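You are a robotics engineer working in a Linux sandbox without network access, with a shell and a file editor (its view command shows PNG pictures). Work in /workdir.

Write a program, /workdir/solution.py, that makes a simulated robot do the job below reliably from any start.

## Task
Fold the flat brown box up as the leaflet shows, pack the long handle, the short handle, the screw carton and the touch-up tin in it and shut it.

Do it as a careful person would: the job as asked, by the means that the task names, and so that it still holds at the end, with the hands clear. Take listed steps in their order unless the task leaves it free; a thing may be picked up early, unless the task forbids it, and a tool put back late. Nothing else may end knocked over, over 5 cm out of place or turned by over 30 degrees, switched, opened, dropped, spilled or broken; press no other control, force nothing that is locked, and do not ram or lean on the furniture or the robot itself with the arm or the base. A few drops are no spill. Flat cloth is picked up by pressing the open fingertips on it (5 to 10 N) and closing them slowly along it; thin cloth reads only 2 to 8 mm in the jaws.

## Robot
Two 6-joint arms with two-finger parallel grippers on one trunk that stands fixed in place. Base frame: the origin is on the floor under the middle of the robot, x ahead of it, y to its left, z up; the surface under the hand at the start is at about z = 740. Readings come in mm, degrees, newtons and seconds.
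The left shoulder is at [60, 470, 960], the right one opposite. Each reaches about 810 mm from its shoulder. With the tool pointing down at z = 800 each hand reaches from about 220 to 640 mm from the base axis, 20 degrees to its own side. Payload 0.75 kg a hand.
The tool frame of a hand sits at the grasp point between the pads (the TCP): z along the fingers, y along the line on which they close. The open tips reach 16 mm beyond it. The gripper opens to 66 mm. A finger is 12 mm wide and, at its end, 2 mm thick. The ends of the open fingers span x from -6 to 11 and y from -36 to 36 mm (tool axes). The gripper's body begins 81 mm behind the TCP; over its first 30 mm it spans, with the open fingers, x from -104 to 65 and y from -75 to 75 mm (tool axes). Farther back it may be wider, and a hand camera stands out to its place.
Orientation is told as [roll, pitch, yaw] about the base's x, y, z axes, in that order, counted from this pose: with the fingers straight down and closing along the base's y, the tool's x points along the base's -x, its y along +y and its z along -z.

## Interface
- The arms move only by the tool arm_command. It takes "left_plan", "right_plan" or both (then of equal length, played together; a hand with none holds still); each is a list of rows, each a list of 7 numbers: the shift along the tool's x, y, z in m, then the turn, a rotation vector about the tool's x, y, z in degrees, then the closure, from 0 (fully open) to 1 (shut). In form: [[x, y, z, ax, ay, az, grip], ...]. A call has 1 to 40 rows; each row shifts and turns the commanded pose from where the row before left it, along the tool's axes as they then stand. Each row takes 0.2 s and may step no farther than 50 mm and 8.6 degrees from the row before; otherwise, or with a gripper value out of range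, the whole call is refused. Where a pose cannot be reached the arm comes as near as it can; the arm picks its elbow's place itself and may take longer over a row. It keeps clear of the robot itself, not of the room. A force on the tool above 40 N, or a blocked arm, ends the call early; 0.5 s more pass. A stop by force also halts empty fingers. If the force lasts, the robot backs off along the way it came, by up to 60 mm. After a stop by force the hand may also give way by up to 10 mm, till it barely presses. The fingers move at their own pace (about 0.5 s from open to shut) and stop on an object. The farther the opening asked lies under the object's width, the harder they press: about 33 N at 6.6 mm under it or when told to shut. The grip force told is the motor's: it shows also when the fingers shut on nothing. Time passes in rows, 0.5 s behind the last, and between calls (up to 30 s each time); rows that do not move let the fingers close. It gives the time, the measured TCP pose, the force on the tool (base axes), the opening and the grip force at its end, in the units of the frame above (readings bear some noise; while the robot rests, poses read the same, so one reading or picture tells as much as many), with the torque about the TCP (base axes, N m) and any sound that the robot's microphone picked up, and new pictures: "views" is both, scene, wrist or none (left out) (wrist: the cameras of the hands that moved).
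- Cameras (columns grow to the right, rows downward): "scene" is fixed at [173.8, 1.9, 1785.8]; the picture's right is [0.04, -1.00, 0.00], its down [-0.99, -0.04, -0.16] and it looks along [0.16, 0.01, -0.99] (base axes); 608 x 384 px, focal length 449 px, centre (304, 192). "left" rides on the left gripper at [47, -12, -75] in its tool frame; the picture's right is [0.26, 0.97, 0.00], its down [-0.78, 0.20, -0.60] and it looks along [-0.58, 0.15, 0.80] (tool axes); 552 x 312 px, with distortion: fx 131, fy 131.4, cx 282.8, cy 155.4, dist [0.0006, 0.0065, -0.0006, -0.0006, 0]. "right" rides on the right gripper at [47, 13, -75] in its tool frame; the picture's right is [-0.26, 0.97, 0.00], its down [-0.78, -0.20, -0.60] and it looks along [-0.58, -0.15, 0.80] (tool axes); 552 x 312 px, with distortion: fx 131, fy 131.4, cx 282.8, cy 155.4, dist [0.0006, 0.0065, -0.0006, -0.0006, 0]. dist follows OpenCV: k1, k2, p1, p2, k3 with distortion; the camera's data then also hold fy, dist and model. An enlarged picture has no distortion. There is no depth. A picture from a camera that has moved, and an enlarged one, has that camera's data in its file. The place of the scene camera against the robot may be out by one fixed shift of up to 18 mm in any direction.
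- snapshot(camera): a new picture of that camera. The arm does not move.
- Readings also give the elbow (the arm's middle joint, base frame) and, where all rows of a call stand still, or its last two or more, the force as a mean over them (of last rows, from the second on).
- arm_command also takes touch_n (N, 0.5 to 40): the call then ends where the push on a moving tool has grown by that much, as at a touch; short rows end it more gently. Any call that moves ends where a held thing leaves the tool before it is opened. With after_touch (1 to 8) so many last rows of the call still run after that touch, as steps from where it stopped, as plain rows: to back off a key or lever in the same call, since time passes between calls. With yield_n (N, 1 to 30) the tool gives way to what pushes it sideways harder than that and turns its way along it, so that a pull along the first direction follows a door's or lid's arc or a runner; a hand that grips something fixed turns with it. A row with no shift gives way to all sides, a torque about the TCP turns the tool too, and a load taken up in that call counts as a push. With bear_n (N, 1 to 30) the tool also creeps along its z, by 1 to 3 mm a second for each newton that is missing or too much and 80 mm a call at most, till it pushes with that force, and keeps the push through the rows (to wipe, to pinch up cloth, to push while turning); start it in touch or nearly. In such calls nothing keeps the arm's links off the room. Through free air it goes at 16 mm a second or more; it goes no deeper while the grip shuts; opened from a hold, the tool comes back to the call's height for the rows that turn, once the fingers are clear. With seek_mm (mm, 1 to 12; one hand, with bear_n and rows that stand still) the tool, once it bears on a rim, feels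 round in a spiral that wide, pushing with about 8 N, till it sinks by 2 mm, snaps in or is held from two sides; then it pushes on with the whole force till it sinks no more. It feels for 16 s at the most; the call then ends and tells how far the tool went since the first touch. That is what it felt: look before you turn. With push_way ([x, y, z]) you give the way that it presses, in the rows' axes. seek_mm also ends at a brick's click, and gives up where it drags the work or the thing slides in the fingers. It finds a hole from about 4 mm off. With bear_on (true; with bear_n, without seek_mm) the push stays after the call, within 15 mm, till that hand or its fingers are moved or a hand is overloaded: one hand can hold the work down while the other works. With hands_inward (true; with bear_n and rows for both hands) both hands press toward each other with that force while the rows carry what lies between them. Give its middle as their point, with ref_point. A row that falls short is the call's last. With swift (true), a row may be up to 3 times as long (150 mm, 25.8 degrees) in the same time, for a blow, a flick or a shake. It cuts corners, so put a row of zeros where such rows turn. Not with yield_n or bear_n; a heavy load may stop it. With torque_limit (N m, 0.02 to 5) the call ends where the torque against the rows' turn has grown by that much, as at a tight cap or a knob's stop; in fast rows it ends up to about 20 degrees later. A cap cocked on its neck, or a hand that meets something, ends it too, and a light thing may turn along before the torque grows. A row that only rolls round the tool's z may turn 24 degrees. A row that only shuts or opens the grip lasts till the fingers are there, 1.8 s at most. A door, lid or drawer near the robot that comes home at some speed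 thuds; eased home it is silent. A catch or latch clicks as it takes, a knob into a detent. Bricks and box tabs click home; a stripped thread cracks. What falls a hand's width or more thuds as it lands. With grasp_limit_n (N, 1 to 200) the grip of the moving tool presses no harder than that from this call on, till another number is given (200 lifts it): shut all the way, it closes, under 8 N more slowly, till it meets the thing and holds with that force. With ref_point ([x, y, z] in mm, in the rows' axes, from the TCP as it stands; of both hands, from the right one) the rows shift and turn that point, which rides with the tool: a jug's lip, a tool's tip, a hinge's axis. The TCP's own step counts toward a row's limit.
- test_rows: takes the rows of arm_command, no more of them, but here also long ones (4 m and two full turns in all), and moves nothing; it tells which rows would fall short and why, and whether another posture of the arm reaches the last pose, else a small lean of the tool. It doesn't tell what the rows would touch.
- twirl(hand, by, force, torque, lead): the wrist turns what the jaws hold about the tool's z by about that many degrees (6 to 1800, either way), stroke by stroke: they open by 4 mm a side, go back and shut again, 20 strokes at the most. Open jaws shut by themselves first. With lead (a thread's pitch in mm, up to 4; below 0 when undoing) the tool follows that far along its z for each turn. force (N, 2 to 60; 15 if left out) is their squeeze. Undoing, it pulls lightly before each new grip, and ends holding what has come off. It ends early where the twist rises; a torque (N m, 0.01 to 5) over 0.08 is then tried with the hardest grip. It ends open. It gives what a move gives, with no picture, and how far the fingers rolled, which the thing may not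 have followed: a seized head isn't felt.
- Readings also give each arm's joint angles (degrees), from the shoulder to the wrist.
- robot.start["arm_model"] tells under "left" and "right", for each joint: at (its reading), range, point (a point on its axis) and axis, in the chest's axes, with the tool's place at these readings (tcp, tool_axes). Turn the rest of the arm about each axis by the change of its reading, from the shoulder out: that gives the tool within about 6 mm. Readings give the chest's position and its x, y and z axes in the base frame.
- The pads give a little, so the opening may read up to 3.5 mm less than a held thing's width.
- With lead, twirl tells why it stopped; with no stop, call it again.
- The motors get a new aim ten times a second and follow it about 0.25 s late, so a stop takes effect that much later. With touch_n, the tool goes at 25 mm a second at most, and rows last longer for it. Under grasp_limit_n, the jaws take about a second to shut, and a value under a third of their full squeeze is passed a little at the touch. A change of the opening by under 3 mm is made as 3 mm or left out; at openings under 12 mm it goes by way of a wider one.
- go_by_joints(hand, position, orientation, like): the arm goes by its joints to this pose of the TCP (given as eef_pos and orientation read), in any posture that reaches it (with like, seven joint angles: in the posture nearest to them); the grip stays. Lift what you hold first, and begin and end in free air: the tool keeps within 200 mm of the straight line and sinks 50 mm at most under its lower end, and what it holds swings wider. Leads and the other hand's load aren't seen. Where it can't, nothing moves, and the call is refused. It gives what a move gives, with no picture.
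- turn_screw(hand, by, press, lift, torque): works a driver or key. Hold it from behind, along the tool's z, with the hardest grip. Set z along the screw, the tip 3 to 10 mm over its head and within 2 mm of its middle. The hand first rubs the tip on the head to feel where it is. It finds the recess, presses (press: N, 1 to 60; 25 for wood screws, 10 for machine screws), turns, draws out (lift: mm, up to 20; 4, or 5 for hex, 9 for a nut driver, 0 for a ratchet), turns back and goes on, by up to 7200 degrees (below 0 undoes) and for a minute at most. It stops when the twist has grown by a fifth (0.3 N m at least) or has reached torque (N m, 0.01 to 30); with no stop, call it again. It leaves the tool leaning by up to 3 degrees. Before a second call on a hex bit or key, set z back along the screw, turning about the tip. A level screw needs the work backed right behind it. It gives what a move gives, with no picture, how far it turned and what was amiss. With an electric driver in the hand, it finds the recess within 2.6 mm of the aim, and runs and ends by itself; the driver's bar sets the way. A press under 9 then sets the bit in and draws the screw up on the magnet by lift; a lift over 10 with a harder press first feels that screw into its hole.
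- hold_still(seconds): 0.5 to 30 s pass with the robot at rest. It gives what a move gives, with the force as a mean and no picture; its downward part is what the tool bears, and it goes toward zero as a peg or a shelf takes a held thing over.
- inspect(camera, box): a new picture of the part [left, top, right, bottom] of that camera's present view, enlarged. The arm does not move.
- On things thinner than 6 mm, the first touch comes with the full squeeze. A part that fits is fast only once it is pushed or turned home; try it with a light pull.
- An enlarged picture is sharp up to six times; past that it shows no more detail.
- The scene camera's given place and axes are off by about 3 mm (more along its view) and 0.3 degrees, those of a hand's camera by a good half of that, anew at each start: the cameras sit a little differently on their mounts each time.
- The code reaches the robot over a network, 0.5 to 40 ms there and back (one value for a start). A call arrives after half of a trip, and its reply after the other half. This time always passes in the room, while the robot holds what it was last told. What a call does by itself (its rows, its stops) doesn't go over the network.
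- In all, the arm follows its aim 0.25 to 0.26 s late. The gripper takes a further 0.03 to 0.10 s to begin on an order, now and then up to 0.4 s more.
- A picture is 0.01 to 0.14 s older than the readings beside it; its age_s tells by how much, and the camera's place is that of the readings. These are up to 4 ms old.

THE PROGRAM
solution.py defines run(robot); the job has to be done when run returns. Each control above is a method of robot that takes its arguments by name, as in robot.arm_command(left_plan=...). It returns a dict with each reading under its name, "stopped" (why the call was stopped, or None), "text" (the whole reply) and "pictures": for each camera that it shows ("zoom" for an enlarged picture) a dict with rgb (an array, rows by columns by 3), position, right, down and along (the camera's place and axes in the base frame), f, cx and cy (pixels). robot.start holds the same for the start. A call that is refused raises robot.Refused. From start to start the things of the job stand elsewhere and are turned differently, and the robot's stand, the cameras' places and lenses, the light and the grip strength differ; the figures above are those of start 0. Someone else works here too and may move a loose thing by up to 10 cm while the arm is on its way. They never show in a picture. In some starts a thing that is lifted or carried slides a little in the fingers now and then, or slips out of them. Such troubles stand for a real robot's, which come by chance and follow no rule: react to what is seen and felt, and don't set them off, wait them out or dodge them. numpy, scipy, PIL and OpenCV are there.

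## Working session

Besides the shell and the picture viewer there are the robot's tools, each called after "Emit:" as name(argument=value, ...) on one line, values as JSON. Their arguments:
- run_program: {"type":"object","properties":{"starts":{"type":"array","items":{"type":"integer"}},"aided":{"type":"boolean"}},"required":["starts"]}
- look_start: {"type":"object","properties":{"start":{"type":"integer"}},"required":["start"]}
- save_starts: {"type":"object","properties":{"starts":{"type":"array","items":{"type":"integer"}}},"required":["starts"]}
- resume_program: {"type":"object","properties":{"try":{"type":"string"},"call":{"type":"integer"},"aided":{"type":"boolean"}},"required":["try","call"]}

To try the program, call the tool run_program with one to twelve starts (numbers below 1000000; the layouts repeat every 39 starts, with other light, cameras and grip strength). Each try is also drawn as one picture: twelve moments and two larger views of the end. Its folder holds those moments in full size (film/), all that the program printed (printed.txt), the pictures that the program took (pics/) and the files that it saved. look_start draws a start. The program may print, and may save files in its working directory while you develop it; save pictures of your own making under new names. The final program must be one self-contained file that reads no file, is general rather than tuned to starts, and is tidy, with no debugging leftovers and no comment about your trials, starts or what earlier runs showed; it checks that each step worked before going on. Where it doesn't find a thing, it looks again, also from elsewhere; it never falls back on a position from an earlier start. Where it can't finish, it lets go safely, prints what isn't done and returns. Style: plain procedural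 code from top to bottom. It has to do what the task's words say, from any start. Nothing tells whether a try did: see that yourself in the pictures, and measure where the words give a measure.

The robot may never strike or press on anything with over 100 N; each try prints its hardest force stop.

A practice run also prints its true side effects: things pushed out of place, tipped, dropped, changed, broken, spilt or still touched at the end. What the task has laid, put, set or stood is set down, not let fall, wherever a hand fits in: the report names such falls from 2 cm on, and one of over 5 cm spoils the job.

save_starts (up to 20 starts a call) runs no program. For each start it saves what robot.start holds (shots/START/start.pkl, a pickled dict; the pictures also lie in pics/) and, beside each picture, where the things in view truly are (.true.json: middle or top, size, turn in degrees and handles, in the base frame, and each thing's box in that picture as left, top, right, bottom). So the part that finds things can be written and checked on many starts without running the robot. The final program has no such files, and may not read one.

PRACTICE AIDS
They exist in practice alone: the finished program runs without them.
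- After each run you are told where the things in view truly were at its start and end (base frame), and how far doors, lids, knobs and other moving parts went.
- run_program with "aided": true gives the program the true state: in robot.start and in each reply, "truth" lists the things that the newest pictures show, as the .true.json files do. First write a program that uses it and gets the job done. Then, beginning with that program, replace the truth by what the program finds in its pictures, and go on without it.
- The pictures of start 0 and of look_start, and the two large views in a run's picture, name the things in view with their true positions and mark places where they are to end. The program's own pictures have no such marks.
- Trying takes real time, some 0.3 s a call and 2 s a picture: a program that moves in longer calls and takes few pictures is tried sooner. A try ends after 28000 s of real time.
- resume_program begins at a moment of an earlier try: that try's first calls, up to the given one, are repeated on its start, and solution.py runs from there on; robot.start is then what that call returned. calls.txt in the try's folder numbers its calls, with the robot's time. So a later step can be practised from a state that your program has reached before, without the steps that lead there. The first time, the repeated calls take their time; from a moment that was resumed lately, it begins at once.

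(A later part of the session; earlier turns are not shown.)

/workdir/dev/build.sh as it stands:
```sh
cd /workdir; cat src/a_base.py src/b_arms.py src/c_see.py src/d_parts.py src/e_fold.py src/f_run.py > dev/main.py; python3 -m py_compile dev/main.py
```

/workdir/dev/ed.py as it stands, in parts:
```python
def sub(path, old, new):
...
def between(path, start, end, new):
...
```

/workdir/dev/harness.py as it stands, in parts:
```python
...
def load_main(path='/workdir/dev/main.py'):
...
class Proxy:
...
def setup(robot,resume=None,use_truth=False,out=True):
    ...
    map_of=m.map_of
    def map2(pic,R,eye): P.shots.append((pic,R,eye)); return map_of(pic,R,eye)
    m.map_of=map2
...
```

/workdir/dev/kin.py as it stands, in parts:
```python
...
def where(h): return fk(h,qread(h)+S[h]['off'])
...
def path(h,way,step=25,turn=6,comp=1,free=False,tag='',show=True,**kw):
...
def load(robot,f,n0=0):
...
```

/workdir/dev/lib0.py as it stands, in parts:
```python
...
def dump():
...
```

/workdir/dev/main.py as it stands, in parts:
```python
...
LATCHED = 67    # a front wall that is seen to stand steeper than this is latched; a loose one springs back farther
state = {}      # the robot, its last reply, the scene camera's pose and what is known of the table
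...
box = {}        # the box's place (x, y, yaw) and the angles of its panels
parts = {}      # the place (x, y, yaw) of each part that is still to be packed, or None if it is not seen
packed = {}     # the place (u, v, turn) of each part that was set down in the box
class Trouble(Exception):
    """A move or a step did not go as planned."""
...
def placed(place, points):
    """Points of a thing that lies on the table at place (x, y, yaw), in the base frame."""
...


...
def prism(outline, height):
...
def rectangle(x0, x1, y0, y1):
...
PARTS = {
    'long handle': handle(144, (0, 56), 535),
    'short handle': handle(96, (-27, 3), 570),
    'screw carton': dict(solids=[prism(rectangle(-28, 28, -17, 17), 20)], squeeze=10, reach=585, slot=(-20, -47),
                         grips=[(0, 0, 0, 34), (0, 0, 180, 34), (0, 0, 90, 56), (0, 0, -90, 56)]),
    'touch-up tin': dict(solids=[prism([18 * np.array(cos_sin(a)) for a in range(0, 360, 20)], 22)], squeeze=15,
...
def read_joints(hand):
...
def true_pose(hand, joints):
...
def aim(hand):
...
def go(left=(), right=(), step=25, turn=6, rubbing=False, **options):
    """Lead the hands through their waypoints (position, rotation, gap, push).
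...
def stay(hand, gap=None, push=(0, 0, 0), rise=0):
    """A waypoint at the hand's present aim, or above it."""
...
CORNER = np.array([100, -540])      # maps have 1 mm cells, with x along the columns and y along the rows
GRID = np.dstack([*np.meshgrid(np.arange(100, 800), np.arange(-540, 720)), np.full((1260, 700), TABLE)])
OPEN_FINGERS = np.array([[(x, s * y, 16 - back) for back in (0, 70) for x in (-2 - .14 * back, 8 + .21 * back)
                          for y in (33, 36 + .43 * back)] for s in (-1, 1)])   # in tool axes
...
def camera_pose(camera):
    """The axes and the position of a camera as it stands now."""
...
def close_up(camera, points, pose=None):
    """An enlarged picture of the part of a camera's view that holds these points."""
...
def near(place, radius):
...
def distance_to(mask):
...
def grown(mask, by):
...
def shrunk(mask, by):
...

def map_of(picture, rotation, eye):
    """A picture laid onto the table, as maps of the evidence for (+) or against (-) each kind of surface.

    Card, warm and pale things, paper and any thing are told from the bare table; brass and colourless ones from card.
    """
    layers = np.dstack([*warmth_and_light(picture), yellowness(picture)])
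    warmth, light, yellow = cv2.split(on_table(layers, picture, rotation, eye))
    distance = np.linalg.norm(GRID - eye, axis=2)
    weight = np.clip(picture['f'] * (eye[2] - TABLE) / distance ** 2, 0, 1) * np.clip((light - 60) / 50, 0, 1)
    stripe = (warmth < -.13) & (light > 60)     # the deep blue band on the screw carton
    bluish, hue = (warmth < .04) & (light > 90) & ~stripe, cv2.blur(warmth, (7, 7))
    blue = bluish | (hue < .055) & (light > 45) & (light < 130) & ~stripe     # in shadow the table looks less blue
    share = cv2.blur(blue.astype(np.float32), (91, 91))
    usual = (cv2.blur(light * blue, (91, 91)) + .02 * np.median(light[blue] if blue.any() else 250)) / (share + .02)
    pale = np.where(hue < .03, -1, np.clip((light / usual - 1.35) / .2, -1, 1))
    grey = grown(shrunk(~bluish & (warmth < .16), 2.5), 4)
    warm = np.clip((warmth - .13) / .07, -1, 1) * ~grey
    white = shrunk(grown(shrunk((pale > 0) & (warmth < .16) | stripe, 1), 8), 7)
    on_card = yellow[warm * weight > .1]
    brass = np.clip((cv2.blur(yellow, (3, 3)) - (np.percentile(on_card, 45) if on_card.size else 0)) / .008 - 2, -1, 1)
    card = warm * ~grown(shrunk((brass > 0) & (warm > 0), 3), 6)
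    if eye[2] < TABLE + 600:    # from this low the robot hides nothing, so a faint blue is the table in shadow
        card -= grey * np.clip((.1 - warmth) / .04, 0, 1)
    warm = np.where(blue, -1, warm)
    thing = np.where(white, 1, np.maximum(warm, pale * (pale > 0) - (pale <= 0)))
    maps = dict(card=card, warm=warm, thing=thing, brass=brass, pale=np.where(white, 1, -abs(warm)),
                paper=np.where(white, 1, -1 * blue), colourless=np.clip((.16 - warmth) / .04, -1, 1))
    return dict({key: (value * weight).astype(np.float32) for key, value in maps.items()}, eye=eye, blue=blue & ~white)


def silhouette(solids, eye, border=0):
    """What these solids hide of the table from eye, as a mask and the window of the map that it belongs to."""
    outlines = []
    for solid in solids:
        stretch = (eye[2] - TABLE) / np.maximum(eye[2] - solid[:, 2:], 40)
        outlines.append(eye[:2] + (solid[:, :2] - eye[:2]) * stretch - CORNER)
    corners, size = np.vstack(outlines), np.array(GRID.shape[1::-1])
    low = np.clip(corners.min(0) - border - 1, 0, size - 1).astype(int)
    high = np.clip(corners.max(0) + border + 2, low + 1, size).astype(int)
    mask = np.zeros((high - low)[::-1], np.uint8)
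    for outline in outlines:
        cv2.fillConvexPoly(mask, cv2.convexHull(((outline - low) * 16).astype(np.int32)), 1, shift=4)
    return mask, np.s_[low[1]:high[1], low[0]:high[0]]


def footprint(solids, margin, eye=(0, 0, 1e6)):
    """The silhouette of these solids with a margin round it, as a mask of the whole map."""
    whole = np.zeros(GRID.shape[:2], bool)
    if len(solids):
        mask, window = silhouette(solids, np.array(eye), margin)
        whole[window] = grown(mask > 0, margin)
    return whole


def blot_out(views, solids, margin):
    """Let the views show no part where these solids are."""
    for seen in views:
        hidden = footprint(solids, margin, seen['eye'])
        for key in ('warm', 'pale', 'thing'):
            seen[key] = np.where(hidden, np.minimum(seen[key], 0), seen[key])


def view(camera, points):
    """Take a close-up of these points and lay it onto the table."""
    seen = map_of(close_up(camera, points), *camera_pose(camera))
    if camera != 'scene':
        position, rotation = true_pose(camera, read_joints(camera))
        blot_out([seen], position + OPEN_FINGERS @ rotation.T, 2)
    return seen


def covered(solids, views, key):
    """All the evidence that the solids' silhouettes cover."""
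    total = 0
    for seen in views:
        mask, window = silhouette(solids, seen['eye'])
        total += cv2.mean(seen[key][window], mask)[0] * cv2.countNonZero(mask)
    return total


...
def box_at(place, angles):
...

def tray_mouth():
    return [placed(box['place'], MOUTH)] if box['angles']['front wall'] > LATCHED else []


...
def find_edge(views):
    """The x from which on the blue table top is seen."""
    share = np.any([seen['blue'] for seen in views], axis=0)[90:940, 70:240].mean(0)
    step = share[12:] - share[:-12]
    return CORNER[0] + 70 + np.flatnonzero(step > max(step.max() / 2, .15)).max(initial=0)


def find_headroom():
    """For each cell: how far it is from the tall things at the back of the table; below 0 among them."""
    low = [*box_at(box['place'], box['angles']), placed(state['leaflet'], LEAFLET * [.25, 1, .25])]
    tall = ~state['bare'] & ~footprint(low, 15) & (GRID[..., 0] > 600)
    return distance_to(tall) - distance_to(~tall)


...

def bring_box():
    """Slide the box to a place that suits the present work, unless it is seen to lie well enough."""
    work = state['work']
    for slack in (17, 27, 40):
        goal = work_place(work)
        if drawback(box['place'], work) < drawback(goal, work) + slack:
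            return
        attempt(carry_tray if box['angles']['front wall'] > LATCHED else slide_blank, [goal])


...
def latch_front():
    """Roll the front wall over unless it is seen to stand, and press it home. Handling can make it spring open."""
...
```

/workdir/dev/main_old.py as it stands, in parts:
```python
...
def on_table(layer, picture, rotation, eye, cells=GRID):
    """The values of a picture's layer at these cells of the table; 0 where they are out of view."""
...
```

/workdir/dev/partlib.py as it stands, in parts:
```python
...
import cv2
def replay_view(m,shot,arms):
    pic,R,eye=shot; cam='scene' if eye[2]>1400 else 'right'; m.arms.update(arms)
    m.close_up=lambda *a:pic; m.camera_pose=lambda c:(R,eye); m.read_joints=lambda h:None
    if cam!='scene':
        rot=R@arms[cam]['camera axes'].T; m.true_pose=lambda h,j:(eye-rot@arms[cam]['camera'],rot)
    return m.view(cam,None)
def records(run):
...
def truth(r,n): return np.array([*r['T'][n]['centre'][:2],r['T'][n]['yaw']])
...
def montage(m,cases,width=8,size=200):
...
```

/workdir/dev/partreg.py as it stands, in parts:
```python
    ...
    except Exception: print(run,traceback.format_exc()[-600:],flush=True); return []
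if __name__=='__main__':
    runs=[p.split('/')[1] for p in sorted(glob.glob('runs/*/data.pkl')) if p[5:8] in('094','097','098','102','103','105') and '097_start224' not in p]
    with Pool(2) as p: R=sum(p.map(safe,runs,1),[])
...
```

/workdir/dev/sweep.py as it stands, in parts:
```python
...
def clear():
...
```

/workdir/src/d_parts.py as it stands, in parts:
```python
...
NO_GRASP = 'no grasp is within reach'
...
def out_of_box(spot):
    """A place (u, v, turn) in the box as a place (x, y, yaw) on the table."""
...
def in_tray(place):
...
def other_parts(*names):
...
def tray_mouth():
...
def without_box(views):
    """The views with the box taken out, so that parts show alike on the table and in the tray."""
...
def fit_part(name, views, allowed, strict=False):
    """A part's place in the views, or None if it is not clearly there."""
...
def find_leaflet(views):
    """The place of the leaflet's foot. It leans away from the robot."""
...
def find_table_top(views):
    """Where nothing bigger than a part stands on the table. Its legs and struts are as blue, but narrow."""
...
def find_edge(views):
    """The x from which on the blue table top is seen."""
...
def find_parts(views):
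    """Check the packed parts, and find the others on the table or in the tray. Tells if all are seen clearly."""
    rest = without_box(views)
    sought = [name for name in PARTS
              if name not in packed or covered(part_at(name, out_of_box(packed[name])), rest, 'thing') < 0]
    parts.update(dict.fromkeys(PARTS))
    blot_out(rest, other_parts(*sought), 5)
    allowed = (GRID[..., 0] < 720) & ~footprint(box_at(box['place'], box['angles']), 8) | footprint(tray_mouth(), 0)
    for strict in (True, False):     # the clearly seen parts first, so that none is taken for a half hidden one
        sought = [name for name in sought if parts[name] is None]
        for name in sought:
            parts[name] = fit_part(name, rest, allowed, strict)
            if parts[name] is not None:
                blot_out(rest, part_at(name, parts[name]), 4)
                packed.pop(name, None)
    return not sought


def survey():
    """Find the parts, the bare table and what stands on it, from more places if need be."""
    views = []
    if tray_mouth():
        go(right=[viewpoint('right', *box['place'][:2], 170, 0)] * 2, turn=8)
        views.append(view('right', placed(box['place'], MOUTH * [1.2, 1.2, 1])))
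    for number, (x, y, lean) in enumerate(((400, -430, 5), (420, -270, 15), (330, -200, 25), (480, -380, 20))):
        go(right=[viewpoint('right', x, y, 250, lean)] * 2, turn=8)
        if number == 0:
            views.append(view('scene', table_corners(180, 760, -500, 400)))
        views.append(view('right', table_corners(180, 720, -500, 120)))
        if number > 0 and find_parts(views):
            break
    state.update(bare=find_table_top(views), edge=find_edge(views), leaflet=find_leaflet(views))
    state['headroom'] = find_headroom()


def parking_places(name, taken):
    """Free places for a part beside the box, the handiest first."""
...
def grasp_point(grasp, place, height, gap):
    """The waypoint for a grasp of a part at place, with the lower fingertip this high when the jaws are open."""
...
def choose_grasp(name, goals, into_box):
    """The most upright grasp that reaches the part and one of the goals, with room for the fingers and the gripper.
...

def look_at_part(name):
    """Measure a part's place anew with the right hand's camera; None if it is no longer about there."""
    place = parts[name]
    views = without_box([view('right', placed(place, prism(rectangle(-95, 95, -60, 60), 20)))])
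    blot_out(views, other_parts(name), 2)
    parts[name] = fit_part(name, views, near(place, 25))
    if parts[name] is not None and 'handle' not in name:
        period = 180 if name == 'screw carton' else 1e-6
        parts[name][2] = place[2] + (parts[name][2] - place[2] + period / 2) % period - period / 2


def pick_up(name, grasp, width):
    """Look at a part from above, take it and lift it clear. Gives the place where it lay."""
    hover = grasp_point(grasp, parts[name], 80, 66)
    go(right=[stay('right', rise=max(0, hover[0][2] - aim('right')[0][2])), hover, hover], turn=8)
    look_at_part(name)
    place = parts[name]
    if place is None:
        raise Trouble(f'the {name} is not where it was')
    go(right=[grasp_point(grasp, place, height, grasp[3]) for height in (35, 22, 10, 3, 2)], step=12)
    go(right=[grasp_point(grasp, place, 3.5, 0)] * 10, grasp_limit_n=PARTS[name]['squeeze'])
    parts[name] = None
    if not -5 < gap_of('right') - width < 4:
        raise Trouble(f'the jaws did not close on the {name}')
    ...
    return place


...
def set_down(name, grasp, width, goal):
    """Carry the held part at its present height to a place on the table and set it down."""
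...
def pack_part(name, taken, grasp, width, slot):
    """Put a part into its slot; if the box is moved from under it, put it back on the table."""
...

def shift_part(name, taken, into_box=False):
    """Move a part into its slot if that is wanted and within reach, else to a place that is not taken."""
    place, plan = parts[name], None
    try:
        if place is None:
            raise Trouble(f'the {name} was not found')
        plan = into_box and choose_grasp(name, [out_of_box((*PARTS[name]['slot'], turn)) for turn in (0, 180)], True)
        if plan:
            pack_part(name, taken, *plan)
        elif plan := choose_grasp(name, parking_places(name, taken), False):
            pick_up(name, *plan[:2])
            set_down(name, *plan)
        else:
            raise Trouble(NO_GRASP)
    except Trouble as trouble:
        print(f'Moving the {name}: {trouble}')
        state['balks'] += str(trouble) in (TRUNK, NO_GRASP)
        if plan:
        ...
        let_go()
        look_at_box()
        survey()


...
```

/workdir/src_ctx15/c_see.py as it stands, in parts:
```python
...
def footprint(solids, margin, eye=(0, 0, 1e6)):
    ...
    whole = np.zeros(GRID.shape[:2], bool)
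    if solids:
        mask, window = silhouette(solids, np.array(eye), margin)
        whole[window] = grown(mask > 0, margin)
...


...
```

View /workdir/dev/refit.png

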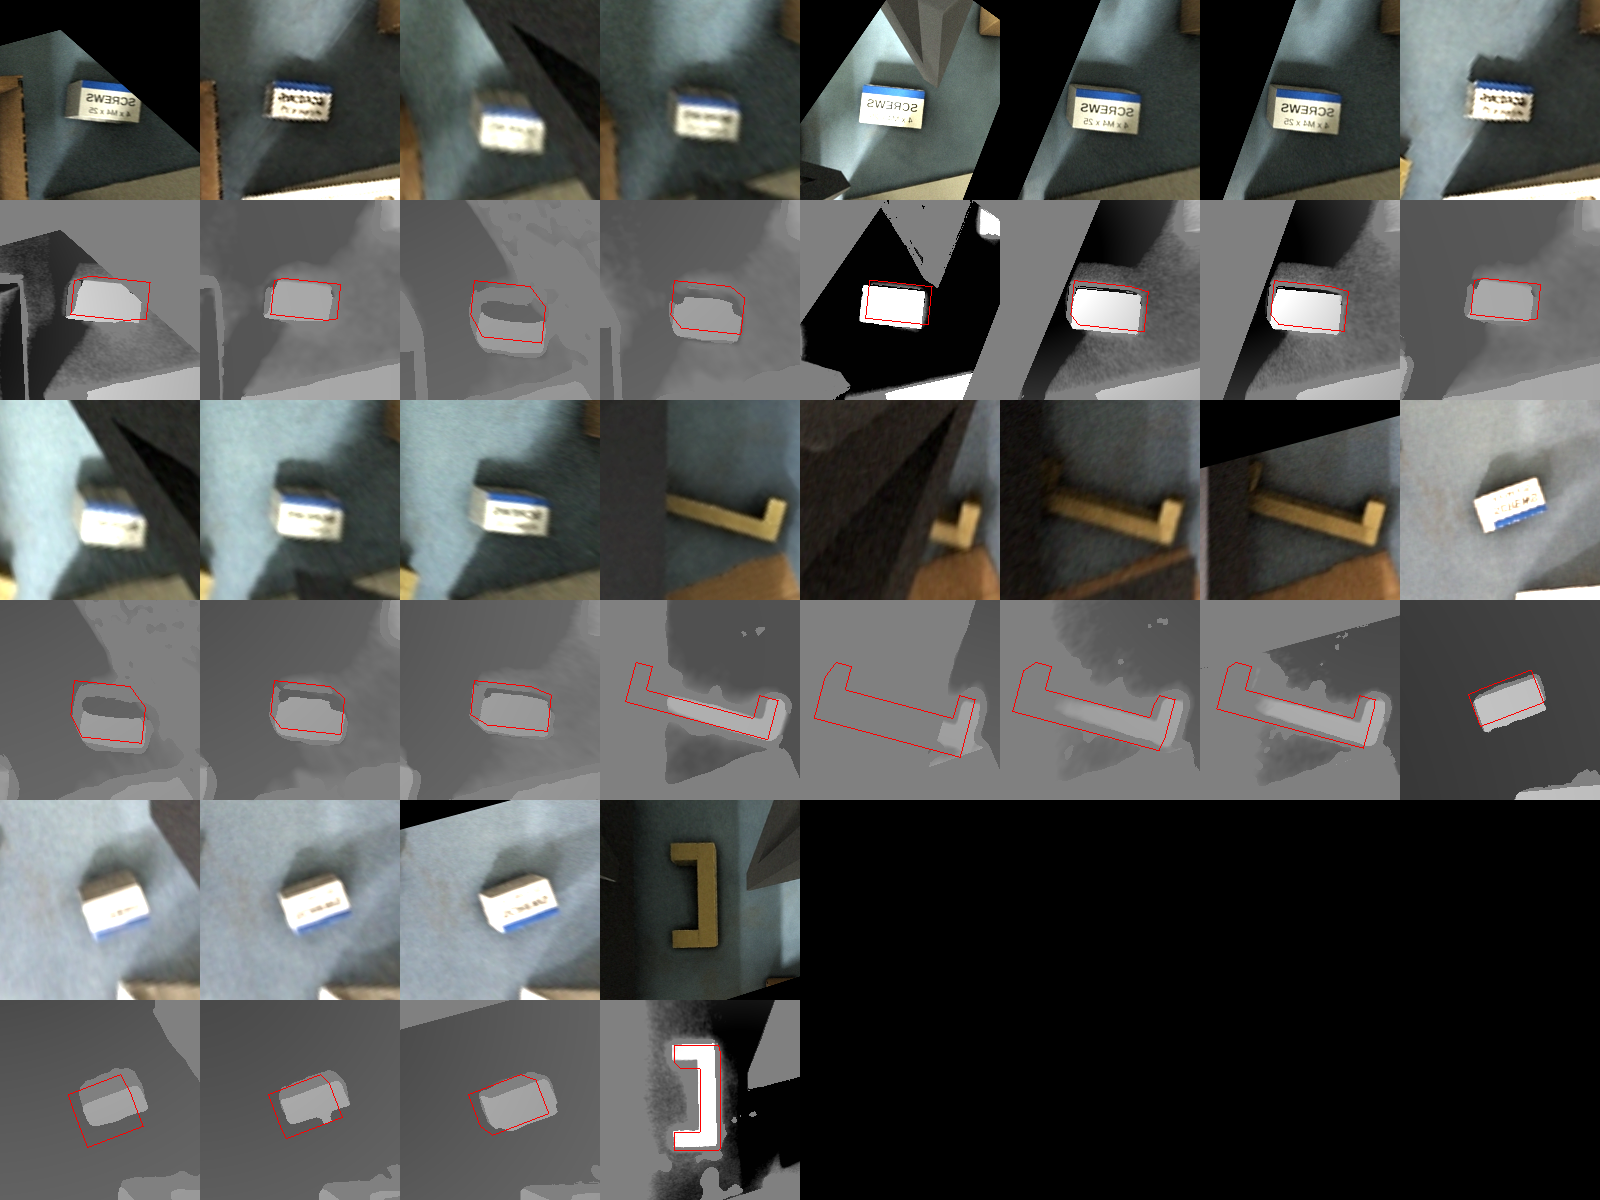

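```bash
cd /workdir; sed -i "s/in('094','097'/in('097'/" dev/partreg.py; cp dev/main.py dev/main_v1.py; python3 - <<'EOF'
s=open('dev/main_v1.py').read()
a="    white = shrunk(grown(shrunk((pale > 0) & (warmth < .16) | stripe, 1), 8), 7)\n"
assert a in s
s=s.replace(a,"""    white = shrunk((pale > 0) & (warmth < .16) | stripe, 1)
    white = shrunk(grown(white | grown(white, 12) & (hue < -.055), 8), 7)
""")
open('dev/main_v2.py','w').write(s)
EOF
for v in v1 v2; do timeout 280 python3 dev/partreg.py dev/main_$v.py dev/reg_$v.pkl 2>&1 | tail -5; done; python3 - <<'EOF'
import pickle
R=pickle.load(open('dev/reg_old.pkl','rb')); pickle.dump([r for r in R if r['run']>'095'],open('dev/reg_old.pkl','wb'))
EOF
python3 dev/partregshow.py dev/reg_old.pkl dev/reg_v1.pkl dev/reg_v2.pkl
```

```text
===== dev/reg_old.pkl
survey handle n=124 pos mean 3.88 yaw mean 0.68 p95 2 max 4 score min 0.56 p10 0.78 sure min 0.69 p10 0.89
   105_start244 36 long handle [ 227. -133.   15.] 0.56/0.95 err 4 0
survey carton n=62 pos mean 4.28 yaw mean 2.63 p95 7 max 64 score min 0.46 p10 0.75 sure min 0.62 p10 0.76
   098_start227 32 screw carton [235. -69.  -8.] 0.79/0.84 err 1 10
   105_start272 36 screw carton [ 603. -135. -174.] 0.55/0.79 err 11 13
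   105_start272 342 screw carton [ 603. -135. -174.] 0.46/0.69 err 4 64
   105_start283 36 screw carton [ 520. -169.  -21.] 0.86/0.62 err 4 7
survey tin n=62 pos mean 4.31 yaw mean 0.00 p95 0 max 0 score min 0.68 p10 0.88 sure min 0.71 p10 0.86
look handle n=115 pos mean 3.03 yaw mean 0.50 p95 1 max 2 score min 0.66 p10 0.82 sure min 0.95 p10 0.99
look carton n=57 pos mean 2.90 yaw mean 1.71 p95 2 max 55 score min 0.40 p10 0.86 sure min 0.91 p10 1.00
   105_start272 434 screw carton [ 603. -135. -174.] 0.40/1.00 err 5 2
   105_start272 458 screw carton [ 603. -135. -174.] 0.40/0.98 err 3 55
look tin n=45 pos mean 2.91 yaw mean 0.00 p95 0 max 0 score min 0.92 p10 0.94 sure min 0.93 p10 0.98
false screw carton 097_start222 32 [ 210. -229.] 0.58/0.62; 097_start222 326 [ 210. -228.] 0.58/0.76; 103_start251 325 [ 210. -247.] 0.48/1.00; 102_start239 32 [ 220. -244.] 0.46/0.97;
false touch-up tin 102_start239 32 [ 554. -132.] 0.25/0.91; 097_start222 32 [510. -61.] 0.25/0.99; 098_start231 32 [ 310. -135.] 0.24/1.00; 103_start243 32 [ 635. -204.] 0.24/1.00;
===== dev/reg_v1.pkl
survey handle n=124 pos mean 3.93 yaw mean 0.68 p95 2 max 4 score min 0.67 p10 0.87 sure min 0.67 p10 0.89
   103_start249 32 long handle [ 398. -191.  -33.] 0.78/0.67 err 3 1
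survey carton n=62 pos mean 4.49 yaw mean 1.56 p95 4 max 10 score min 0.63 p10 0.70 sure min 0.62 p10 0.72
   103_start249 32 screw carton [ 509. -343.   12.] 0.83/0.62 err 5 4
   105_start244 36 screw carton [ 520. -169.  -21.] 0.78/0.65 err 4 4
   105_start272 342 screw carton [ 603. -135. -174.] 0.67/0.75 err 10 10
   105_start283 36 screw carton [ 520. -169.  -21.] 0.75/0.63 err 6 1
survey tin n=62 pos mean 4.30 yaw mean 0.00 p95 0 max 0 score min 0.81 p10 0.87 sure min 0.73 p10 0.84
look handle n=115 pos mean 3.03 yaw mean 0.50 p95 1 max 2 score min 0.69 p10 0.87 sure min 0.91 p10 0.99
look carton n=57 pos mean 3.04 yaw mean 0.74 p95 2 max 6 score min 0.66 p10 0.94 sure min 0.93 p10 0.98
look tin n=45 pos mean 2.96 yaw mean 0.00 p95 0 max 0 score min 0.93 p10 0.97 sure min 0.93 p10 0.98
false screw carton 098_start224 353 [ 438. -393.] 0.58/0.81; 103_start251 325 [ 210. -246.] 0.48/0.98; 103_start247 32 [ 470. -464.] 0.45/1.00; 102_start281 319 [ 196. -239.] 0.45/0.73;
false touch-up tin 098_start231 32 [ 310. -137.] 0.24/1.00; 103_start251 325 [ 422. -240.] 0.24/1.00; 102_start281 32 [ 658. -136.] 0.24/0.96; 097_start222 32 [509. -61.] 0.24/0.94;
===== dev/reg_v2.pkl
survey handle n=124 pos mean 3.93 yaw mean 0.68 p95 2 max 4 score min 0.67 p10 0.87 sure min 0.67 p10 0.89
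   103_start249 32 long handle [ 398. -191.  -33.] 0.78/0.67 err 3 1
survey carton n=62 pos mean 4.28 yaw mean 2.04 p95 3 max 37 score min 0.62 p10 0.80 sure min 0.64 p10 0.76
   098_start221 32 screw carton [ 224. -145. -151.] 0.63/0.64 err 6 37
   105_start283 36 screw carton [ 520. -169.  -21.] 0.91/0.67 err 6 1
survey tin n=62 pos mean 4.30 yaw mean 0.00 p95 0 max 0 score min 0.81 p10 0.87 sure min 0.73 p10 0.84
look handle n=115 pos mean 3.03 yaw mean 0.50 p95 1 max 2 score min 0.69 p10 0.87 sure min 0.91 p10 0.99
look carton n=57 pos mean 3.18 yaw mean 0.80 p95 2 max 3 score min 0.67 p10 0.95 sure min 0.93 p10 0.99
look tin n=45 pos mean 2.96 yaw mean 0.00 p95 0 max 0 score min 0.93 p10 0.97 sure min 0.93 p10 0.98
false screw carton 098_start224 353 [ 438. -393.] 0.58/0.81; 103_start251 325 [ 210. -246.] 0.48/0.98; 103_start247 32 [ 470. -464.] 0.45/1.00; 102_start281 319 [ 196. -239.] 0.45/0.73;
false touch-up tin 098_start231 32 [ 310. -137.] 0.24/1.00; 103_start251 325 [ 422. -240.] 0.24/1.00; 102_start281 32 [ 658. -136.] 0.24/0.96; 097_start222 32 [509. -61.] 0.24/0.94;
```

```bash
cd /workdir; python3 - <<'EOF'
import sys; sys.path.insert(0,'dev')
from partlib import *
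m=load_main('dev/main_v2.py'); c='screw carton'
montage(m,[('098_start221',32,None,c),('098_start224',353,[438,-393,0],c),('103_start247',32,[470,-464,0],c),('103_start249',32,None,'long handle')])
EOF
```

```text
(no output)
```

View /workdir/dev/refit.png

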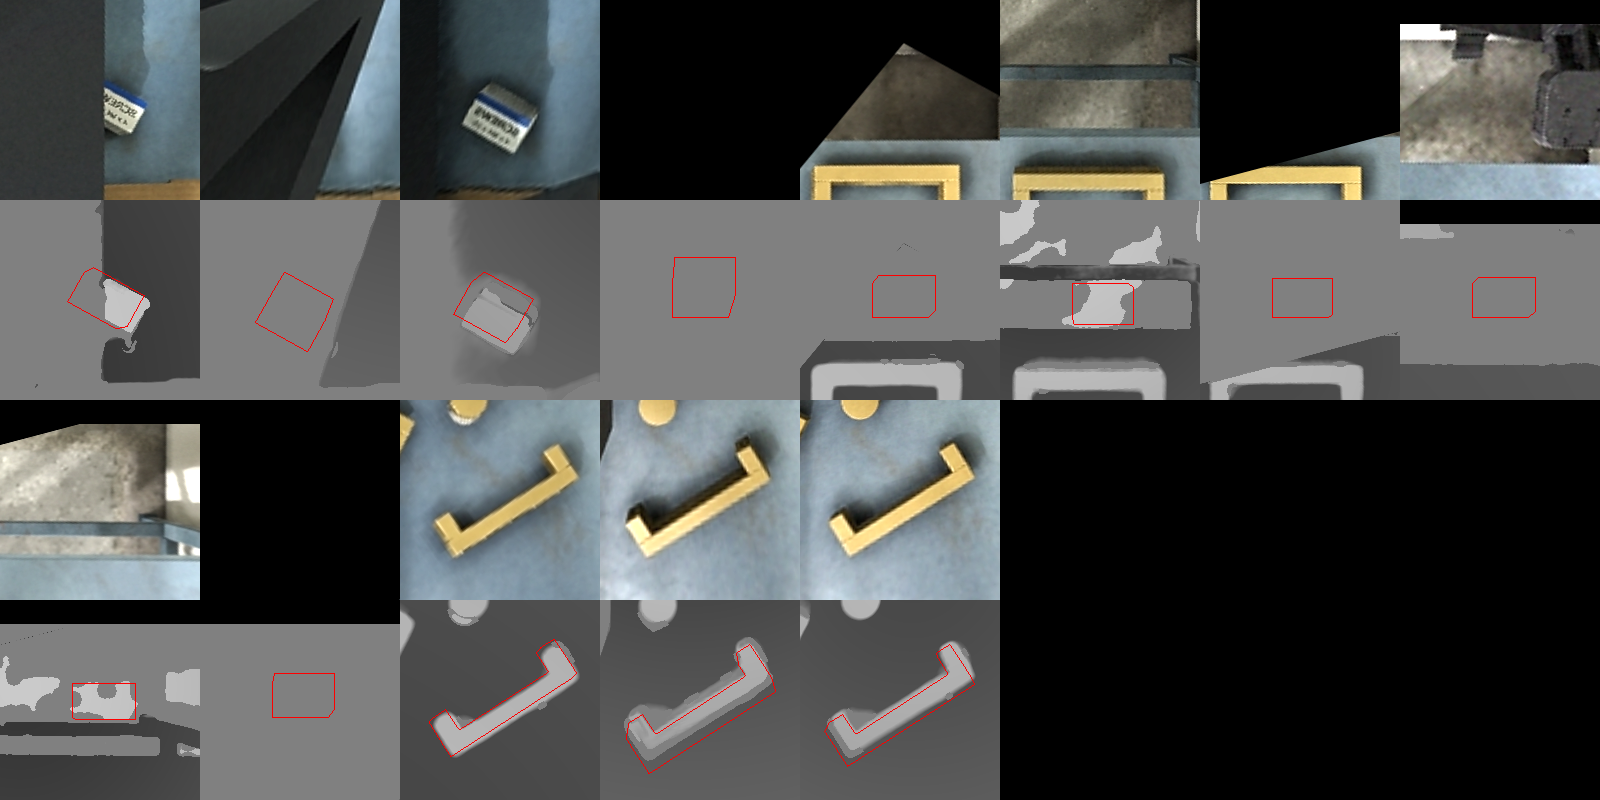

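```bash
cd /workdir; cat > /tmp/e4.py <<'EOF'
from ed import *
sub(C, "    white = shrunk(grown(shrunk((pale > 0) & (warmth < .16) | stripe, 1), 8), 7)\n", """    white = shrunk((pale > 0) & (warmth < .16) | stripe, 1)
    white = shrunk(grown(white | grown(white, 12) & (hue < -.055), 8), 7)     # with the band, even if that is blurred
""")
sub(D, """                packed.pop(name, None)
    return not sought
""", """                packed.pop(name, None)
        allowed &= grown(state['bare'], 10) | mouth     # a pale patch of the floor can pass for a dimly seen carton
    return not sought
""")
sub(D, """    allowed = (GRID[..., 0] < 720) & ~footprint(box_at(box['place'], box['angles']), 8) | footprint(tray_mouth(), 0)
""", """    mouth = footprint(tray_mouth(), 0)
    allowed = (GRID[..., 0] < 720) & ~footprint(box_at(box['place'], box['angles']), 8) | mouth
""")
sub(D, """        if number > 0 and find_parts(views):
            break
    state.update(bare=find_table_top(views), edge=find_edge(views), leaflet=find_leaflet(views))
""", """        state['bare'] = find_table_top(views)
        if number > 0 and find_parts(views):
            break
    state.update(edge=find_edge(views), leaflet=find_leaflet(views))
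""")
between(D, "def look_at_part(name):", "    go(right=[grasp_point(grasp, place, height, grasp[3]) for height in (35, 22, 10, 3, 2)], step=12)", '''def plan_move(name, taken, into_box):
    """A grasp, its width and a goal: the part's slot if that is wanted and within reach, else a place not taken."""
    if parts[name] is None:
        raise Trouble(f'the {name} was not found')
    slots = [out_of_box((*PARTS[name]['slot'], turn)) for turn in (0, 180)]
    plan = into_box and choose_grasp(name, slots, True) or choose_grasp(name, parking_places(name, taken), False)
    if not plan:
        raise Trouble(NO_GRASP)
    return plan


def look_at_part(name, grasp):
    """Measure a part's place anew from just above it. Tells if it lies about as believed, so that the grasp fits."""
    believed = parts[name]
    hover = grasp_point(grasp, believed, 80, 66)
    go(right=[stay('right', rise=max(0, hover[0][2] - aim('right')[0][2])), hover, hover], turn=8)
    views = without_box([view('right', placed(believed, prism(rectangle(-95, 95, -60, 60), 20)))])
    blot_out(views, other_parts(name), 2)
    place = parts[name] = fit_part(name, views, near(believed, 25))
    if place is None:
        raise Trouble(f'the {name} is not where it was')
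    period = {'screw carton': 180, 'touch-up tin': 1e-6}.get(name, 360)
    place[2] = believed[2] + (place[2] - believed[2] + period / 2) % period - period / 2
    return abs(place - believed).max() < 14


def pick_up(name, grasp, width):
    """Take a part and lift it clear. Gives the place where it lay."""
    place = parts[name]
''')
between(D, "def shift_part(name, taken, into_box=False):", "    except Trouble as trouble:\n        print(f'Moving the", '''def shift_part(name, taken, into_box=False):
    """Move a part into its slot or out of the way. After trouble, look anew where everything is."""
    place, plan = parts[name], None
    try:
        plan = plan_move(name, taken, into_box)
        if not look_at_part(name, plan[0]):
            go(right=[stay('right', rise=90)])
            plan = plan_move(name, taken, into_box)
            look_at_part(name, plan[0])
        if in_tray(plan[2]):
            pack_part(name, taken, *plan)
        else:
            pick_up(name, *plan[:2])
            set_down(name, *plan)
''')
EOF
sed -n 1,30p dev/ed.py; PYTHONPATH=dev python3 /tmp/e4.py && sh dev/build.sh; awk 'length>120' dev/main.py; sed -n '/^def plan_move/,/^def lower_into_box/p;/^def shift_part/,/^def swept/p' src/d_parts.py
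```

```text
def sub(path, old, new):
    s=open(path).read()
    assert old in s, (path, old[:70])
    open(path,'w').write(s.replace(old,new,1))
def between(path, start, end, new):
    s=open(path).read(); i=s.index(start); j=s.index(end,i+1) if end else len(s)
    open(path,'w').write(s[:i]+new+s[j:])
A,B,C,D,E,F=['/workdir/src/'+n+'.py' for n in 'a_base b_arms c_see d_parts e_fold f_run'.split()]
def plan_move(name, taken, into_box):
    """A grasp, its width and a goal: the part's slot if that is wanted and within reach, else a place not taken."""
    if parts[name] is None:
        raise Trouble(f'the {name} was not found')
    slots = [out_of_box((*PARTS[name]['slot'], turn)) for turn in (0, 180)]
    plan = into_box and choose_grasp(name, slots, True) or choose_grasp(name, parking_places(name, taken), False)
    if not plan:
        raise Trouble(NO_GRASP)
    return plan


def look_at_part(name, grasp):
    """Measure a part's place anew from just above it. Tells if it lies about as believed, so that the grasp fits."""
    believed = parts[name]
    hover = grasp_point(grasp, believed, 80, 66)
    go(right=[stay('right', rise=max(0, hover[0][2] - aim('right')[0][2])), hover, hover], turn=8)
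    views = without_box([view('right', placed(believed, prism(rectangle(-95, 95, -60, 60), 20)))])
    blot_out(views, other_parts(name), 2)
    place = parts[name] = fit_part(name, views, near(believed, 25))
    if place is None:
        raise Trouble(f'the {name} is not where it was')
    period = {'screw carton': 180, 'touch-up tin': 1e-6}.get(name, 360)
    place[2] = believed[2] + (place[2] - believed[2] + period / 2) % period - period / 2
    return abs(place - believed).max() < 14


def pick_up(name, grasp, width):
    """Take a part and lift it clear. Gives the place where it lay."""
    place = parts[name]
    go(right=[grasp_point(grasp, place, height, grasp[3]) for height in (35, 22, 10, 3, 2)], step=12)
    go(right=[grasp_point(grasp, place, 3.5, 0)] * 10, grasp_limit_n=PARTS[name]['squeeze'])
    parts[name] = None
    if not -5 < gap_of('right') - width < 4:
        raise Trouble(f'the jaws did not close on the {name}')
    go(right=[grasp_point(grasp, place, height, 0) for height in (12, 25, 79 if in_tray(place) else 45)], step=20)
    return place


def lower_into_box(grasp, goal):
def shift_part(name, taken, into_box=False):
    """Move a part into its slot or out of the way. After trouble, look anew where everything is."""
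    place, plan = parts[name], None
    try:
        plan = plan_move(name, taken, into_box)
        if not look_at_part(name, plan[0]):
            go(right=[stay('right', rise=90)])
            plan = plan_move(name, taken, into_box)
            look_at_part(name, plan[0])
        if in_tray(plan[2]):
            pack_part(name, taken, *plan)
        else:
            pick_up(name, *plan[:2])
            set_down(name, *plan)
    except Trouble as trouble:
        print(f'Moving the {name}: {trouble}')
        state['balks'] += str(trouble) in (TRUNK, NO_GRASP)
        if plan:
            state['failed'].append((place, grasp_point(plan[0], place, 0, 0)[1]))
        let_go()
        look_at_box()
        survey()


def swept(places):
```

```bash
cd /workdir; cat > /tmp/e5.py <<'EOF'
from ed import *
sub(D, """            plan = plan_move(name, taken, into_box)
            look_at_part""", """            place, plan = parts[name], plan_move(name, taken, into_box)
            look_at_part""")
sub(F, """                        bring_box()
                        shift_part(name, footprint""", """                        bring_box()
                        if box['angles']['front wall'] < LATCHED:
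                            latch_front()
                        shift_part(name, footprint""")
EOF
PYTHONPATH=dev python3 /tmp/e5.py && sh dev/build.sh; awk 'length>120' dev/main.py
cat > dev/surveyreg.py <<'EOF'
"surveyreg.py: whole surveys replayed in the old and the new build"
import sys; sys.path.insert(0,'/workdir/dev')
from partlib import *
from multiprocessing import Pool
def one(run):
    cv2.setNumThreads(1); out=[]; M=[load_main('dev/main_old.py'),load_main()]
    for r in [r for r in records(run) if r['kind']=='survey'][:2]:
        res=[]
        for m in M:
            m.box.update(r['before']); m.packed.clear(); m.packed.update(r['packed'])
            V=[replay_view(m,s,r['arms']) for s in r['shots']]; m.state.update(bare=m.find_table_top(V),edge=m.find_edge(V),leaflet=m.find_leaflet(V)); res.append(dict(m.state,headroom=m.find_headroom()))
        clear=m.find_parts(V); a,b=res; t=''
        for n in m.PARTS:
            if n in m.packed or n not in r['T']: continue
            x,y=(truth(r,n)[:2]-m.CORNER).astype(int); off=m.distance_to(b['bare'])[y,x]
            if m.parts[n] is None or np.linalg.norm(m.parts[n][:2]-truth(r,n)[:2])>16: t+=f' WRONG {n} {m.parts[n]}'
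            if off>0: t+=f' {n} off bare {off:.0f}'
            if abs(a['headroom'][y,x]-b['headroom'][y,x])>15 and min(a['headroom'][y,x],b['headroom'][y,x])<130: t+=f" {n} headroom {a['headroom'][y,x]:.0f}>{b['headroom'][y,x]:.0f}"
        if abs(a['edge']-b['edge'])>6: t+=f" edge {a['edge']}>{b['edge']}"
        if abs(a['leaflet']-b['leaflet'])[[0,2]].max()>3: t+=f" leaflet {a['leaflet']}>{b['leaflet']} true {r['T'].get('leaflet',{}).get('centre')} {r['T'].get('leaflet',{}).get('yaw')}"
        gain=(b['bare']&~a['bare'])[:400,100:520].sum()
        if gain>2500: t+=f' bare+{gain}'
        if not clear: t+=f' unclear({len(V)})'
        if t: out.append(f"{run} {r['n']}{t}")
    return out
if __name__=='__main__':
    runs=[p.split('/')[1] for p in sorted(glob.glob('runs/*/data.pkl')) if p[5:8] in('097','098','102','103','105') and '097_start224' not in p]
    with Pool(2) as p:
        for o in p.imap(one,runs):
            for l in o: print(l,flush=True)
EOF
timeout 570 python3 dev/surveyreg.py 2>&1 | tail -40
```

```text
097_start210 32 edge 179>170
097_start210 302 edge 179>170 bare+2662
097_start212 324 long handle off bare 14 bare+5732
097_start223 335 screw carton off bare 24
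097_start225 32 edge 183>170
097_start225 335 edge 182>170 bare+3427
098_start221 32 edge 181>170 unclear(3)
098_start221 342 edge 178>170
098_start224 32 edge 186>273
098_start224 353 long handle off bare 2 edge 189>173
098_start227 317 edge 178>170 bare+4148
098_start228 32 edge 187>175
098_start228 335 edge 188>170 bare+3509
098_start232 32 edge 191>171
098_start232 69 edge 193>171
102_start239 32 long handle off bare 14
102_start239 337 bare+2658
102_start248 334 bare+3262
102_start281 32 unclear(3)
102_start281 319 long handle off bare 26
102_start294 32 unclear(3)
103_start246 295 bare+6519
103_start247 32 edge 177>170
103_start249 32 edge 186>170 unclear(3)
103_start249 306 edge 184>174
103_start250 32 bare+9108
103_start250 310 edge 249>172 bare+12986
103_start251 325 bare+3287
105_start244 36 edge 191>173 bare+2559
105_start244 368 edge 186>170 bare+2933
105_start250 32 bare+9609
105_start250 308 edge 250>172 bare+12106
105_start272 36 screw carton headroom 47>78
105_start272 342 screw carton headroom -1>117 bare+10172 unclear(6)
105_start283 36 edge 182>170 unclear(5)
105_start283 409 edge 179>170
105_start286 32 edge 186>170
105_start286 331 edge 181>170
105_start320 32 unclear(3)
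105_start320 326 bare+2507
```

```bash
cd /workdir; cat > dev/showbare2.py <<'EOF'
import sys; sys.path.insert(0,'/workdir/dev')
from partlib import *
M=[load_main('dev/main_old.py'),load_main()]; tiles=[]
for a in sys.argv[1:]:
    run,n=a.split(':'); r=[r for r in records(run) if r['n']==int(n)][0]; B=[]
    for m in M: V=[replay_view(m,s,r['arms']) for s in r['shots']]; B.append(m.find_table_top(V))
    pic,R,eye=[s for s in r['shots'] if s[2][2]>1400][0]; im=np.clip(m.on_table(pic['rgb'],pic,R,eye)*1.6,0,255).astype(np.uint8)
    for b,c in zip(B,((255,0,0),(0,255,0))): cv2.drawContours(im,cv2.findContours(b.astype(np.uint8),cv2.RETR_LIST,cv2.CHAIN_APPROX_NONE)[0],-1,c,3)
    bl=np.any([v['blue'] for v in V],0); g=np.dstack([bl*255]*3).astype(np.uint8)
    tiles.append(np.vstack([cv2.resize(x[:800],(280,320),interpolation=cv2.INTER_AREA) for x in (im,g)]))
cv2.imwrite('dev/refit.png',np.hstack(tiles)[...,::-1])
EOF
python3 dev/showbare2.py 097_start212:324 103_start246:295 098_start227:317 098_start224:32 105_start272:342 105_start250:308
```

```text
(no output)
```

View /workdir/dev/refit.png

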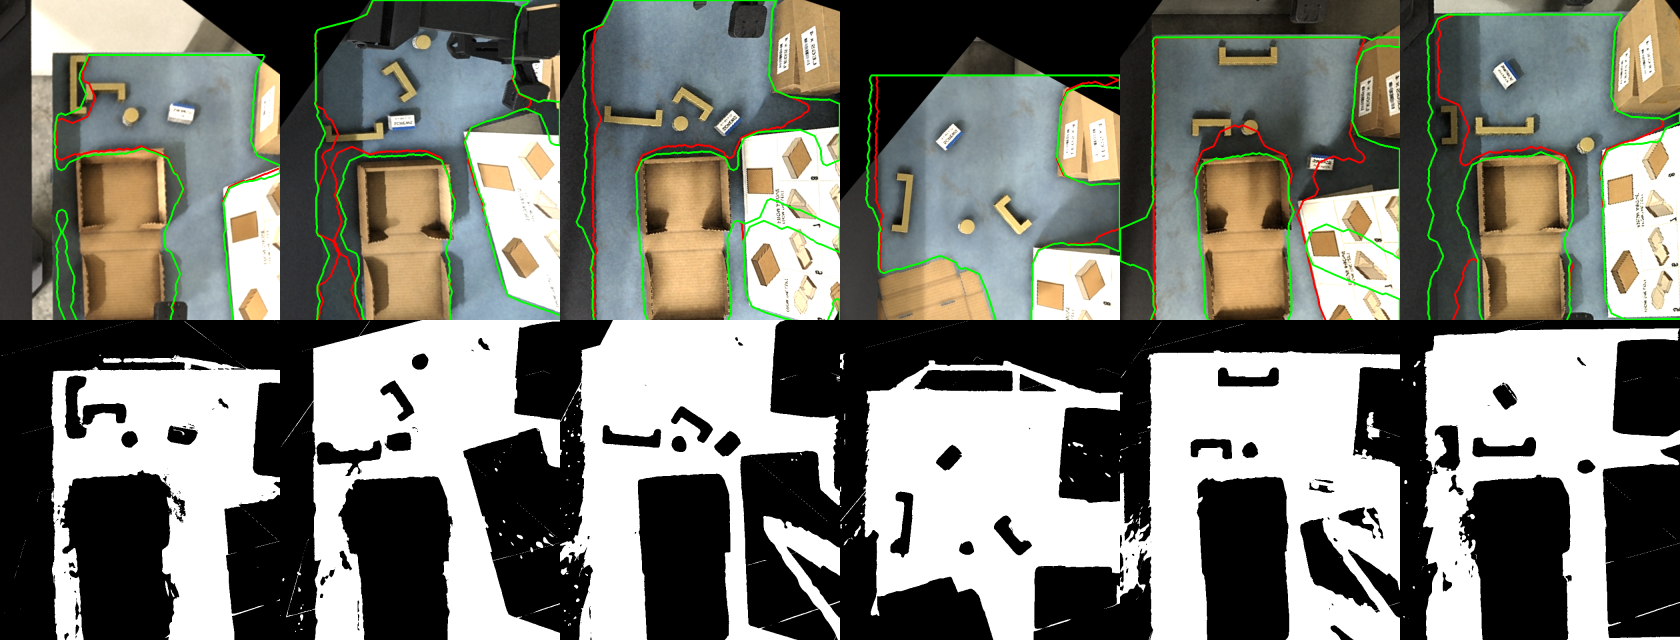

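```bash
cd /workdir; cat > /tmp/e6.py <<'EOF'
from ed import *
between(C, "def blot_out(views, solids, margin):", "def covered(solids, views, key):", "")
sub(D, "def tray_mouth():", '''def blot_out(views, solids, margin):
    """Let the views show no part where these solids are."""
    for seen in views:
        hidden = footprint(solids, margin, seen['eye'])
        for key in ('warm', 'pale', 'thing'):
            seen[key] = np.where(hidden, np.minimum(seen[key], 0), seen[key])


def tray_mouth():''')
sub(C, "def silhouette(solids, eye, border=0):", '''def view(camera, points):
    """Take a close-up of these points and lay it onto the table."""
    fingers = []
    if camera != 'scene':
        position, rotation = true_pose(camera, read_joints(camera))
        fingers = [position + finger @ rotation.T for finger in OPEN_FINGERS]
    return map_of(close_up(camera, points), *camera_pose(camera), fingers)


def silhouette(solids, eye, border=0):''')
sub(C, "    if len(solids):\n", "    if solids:\n")
sub(C, "def map_of(picture, rotation, eye):", "def map_of(picture, rotation, eye, in_the_way=()):")
sub(C, "    distance = np.linalg.norm(GRID - eye, axis=2)\n", "    light[footprint(in_the_way, 1, eye)] = 0\n    distance = np.linalg.norm(GRID - eye, axis=2)\n")
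sub(D, """    step = share[12:] - share[:-12]
    return CORNER[0] + 70 + np.flatnonzero(step > max(step.max() / 2, .15)).max(initial=0)
""", """    return CORNER[0] + 70 + np.argmax(share > share.max() / 2)
""")
sub(D, """        allowed &= grown(state['bare'], 10) | mouth     # a pale patch of the floor can pass for a dimly seen carton
""", """        allowed &= np.outer(state['bare'].any(1), state['bare'].any(0))     # pale floor can pass for a dim carton
""")
sub(D, """    mouth = footprint(tray_mouth(), 0)
    allowed = (GRID[..., 0] < 720) & ~footprint(box_at(box['place'], box['angles']), 8) | mouth
""", """    allowed = (GRID[..., 0] < 720) & ~footprint(box_at(box['place'], box['angles']), 8) | footprint(tray_mouth(), 0)
""")
sub('/workdir/dev/harness.py', "def map2(pic,R,eye): P.shots.append((pic,R,eye)); return map_of(pic,R,eye)", "def map2(pic,R,eye,*a): P.shots.append((pic,R,eye)); return map_of(pic,R,eye,*a)")
sub('/workdir/dev/partlib.py', "def replay_view(m,shot,arms):\n    pic,R,eye=shot; cam='scene' if eye[2]>1400 else 'right'", "def replay_view(m,shot,arms,hand='right'):\n    pic,R,eye=shot; cam='scene' if eye[2]>1400 else hand")
EOF
PYTHONPATH=dev python3 /tmp/e6.py && sh dev/build.sh; awk 'length>120' dev/main.py; timeout 570 python3 dev/surveyreg.py 2>&1 | sed 's/ bare+[0-9]*//; s/ [a-z -]* off bare [0-9]*//' | awk 'NF>2' | tr '\n' ';'; python3 - <<'EOF'
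import sys; sys.path.insert(0,'dev')
from partlib import *
m=load_main(); tiles=[]
for run,n in (('098_start227',317),('105_start272',385)):
    r=[r for r in records(run) if r['n']==n][0]
    for s in r['shots'][-2:]:
        got={}; mo=m.map_of; m.map_of=lambda p,R,e,f:got.update(f=f); replay_view(m,s,r['arms']); m.map_of=mo
        im=np.clip(m.on_table(s[0]['rgb'],*s)*2.,0,255).astype(np.uint8)
        cv2.drawContours(im,cv2.findContours(m.footprint(got['f'],1,s[2]).astype(np.uint8),cv2.RETR_LIST,cv2.CHAIN_APPROX_NONE)[0],-1,(255,0,0),2)
        tiles.append(cv2.resize(im[:900],(420,540),interpolation=cv2.INTER_AREA))
cv2.imwrite('dev/refit.png',np.hstack(tiles)[...,::-1])
EOF
```

```text
097_start210 32 edge 179>170;097_start210 302 edge 179>170;097_start225 32 edge 183>170;097_start225 335 edge 182>170;098_start221 32 edge 181>170 unclear(3);098_start221 342 edge 178>170;098_start224 32 edge 186>173;098_start224 353 edge 189>175;098_start227 32 edge 182>170;098_start227 317 edge 178>170;098_start228 32 edge 187>170;098_start228 335 edge 188>170;098_start230 334 edge 193>185;098_start232 32 edge 191>171;098_start232 69 edge 193>172;102_start281 32 unclear(3);102_start294 32 unclear(3);103_start247 32 edge 177>170;103_start249 32 edge 186>170 unclear(3);103_start249 306 edge 184>170;103_start250 32 edge 190>170;103_start250 310 edge 249>170;105_start244 36 edge 191>173;105_start244 368 edge 186>170;105_start250 32 edge 189>170;105_start250 308 edge 250>170;105_start272 36 screw carton headroom 47>78;105_start272 342 screw carton headroom -1>81 unclear(6);105_start283 36 edge 182>170 unclear(5);105_start283 409 edge 179>170;105_start286 32 edge 186>170;105_start286 331 edge 181>170;105_start320 32 unclear(3);
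```

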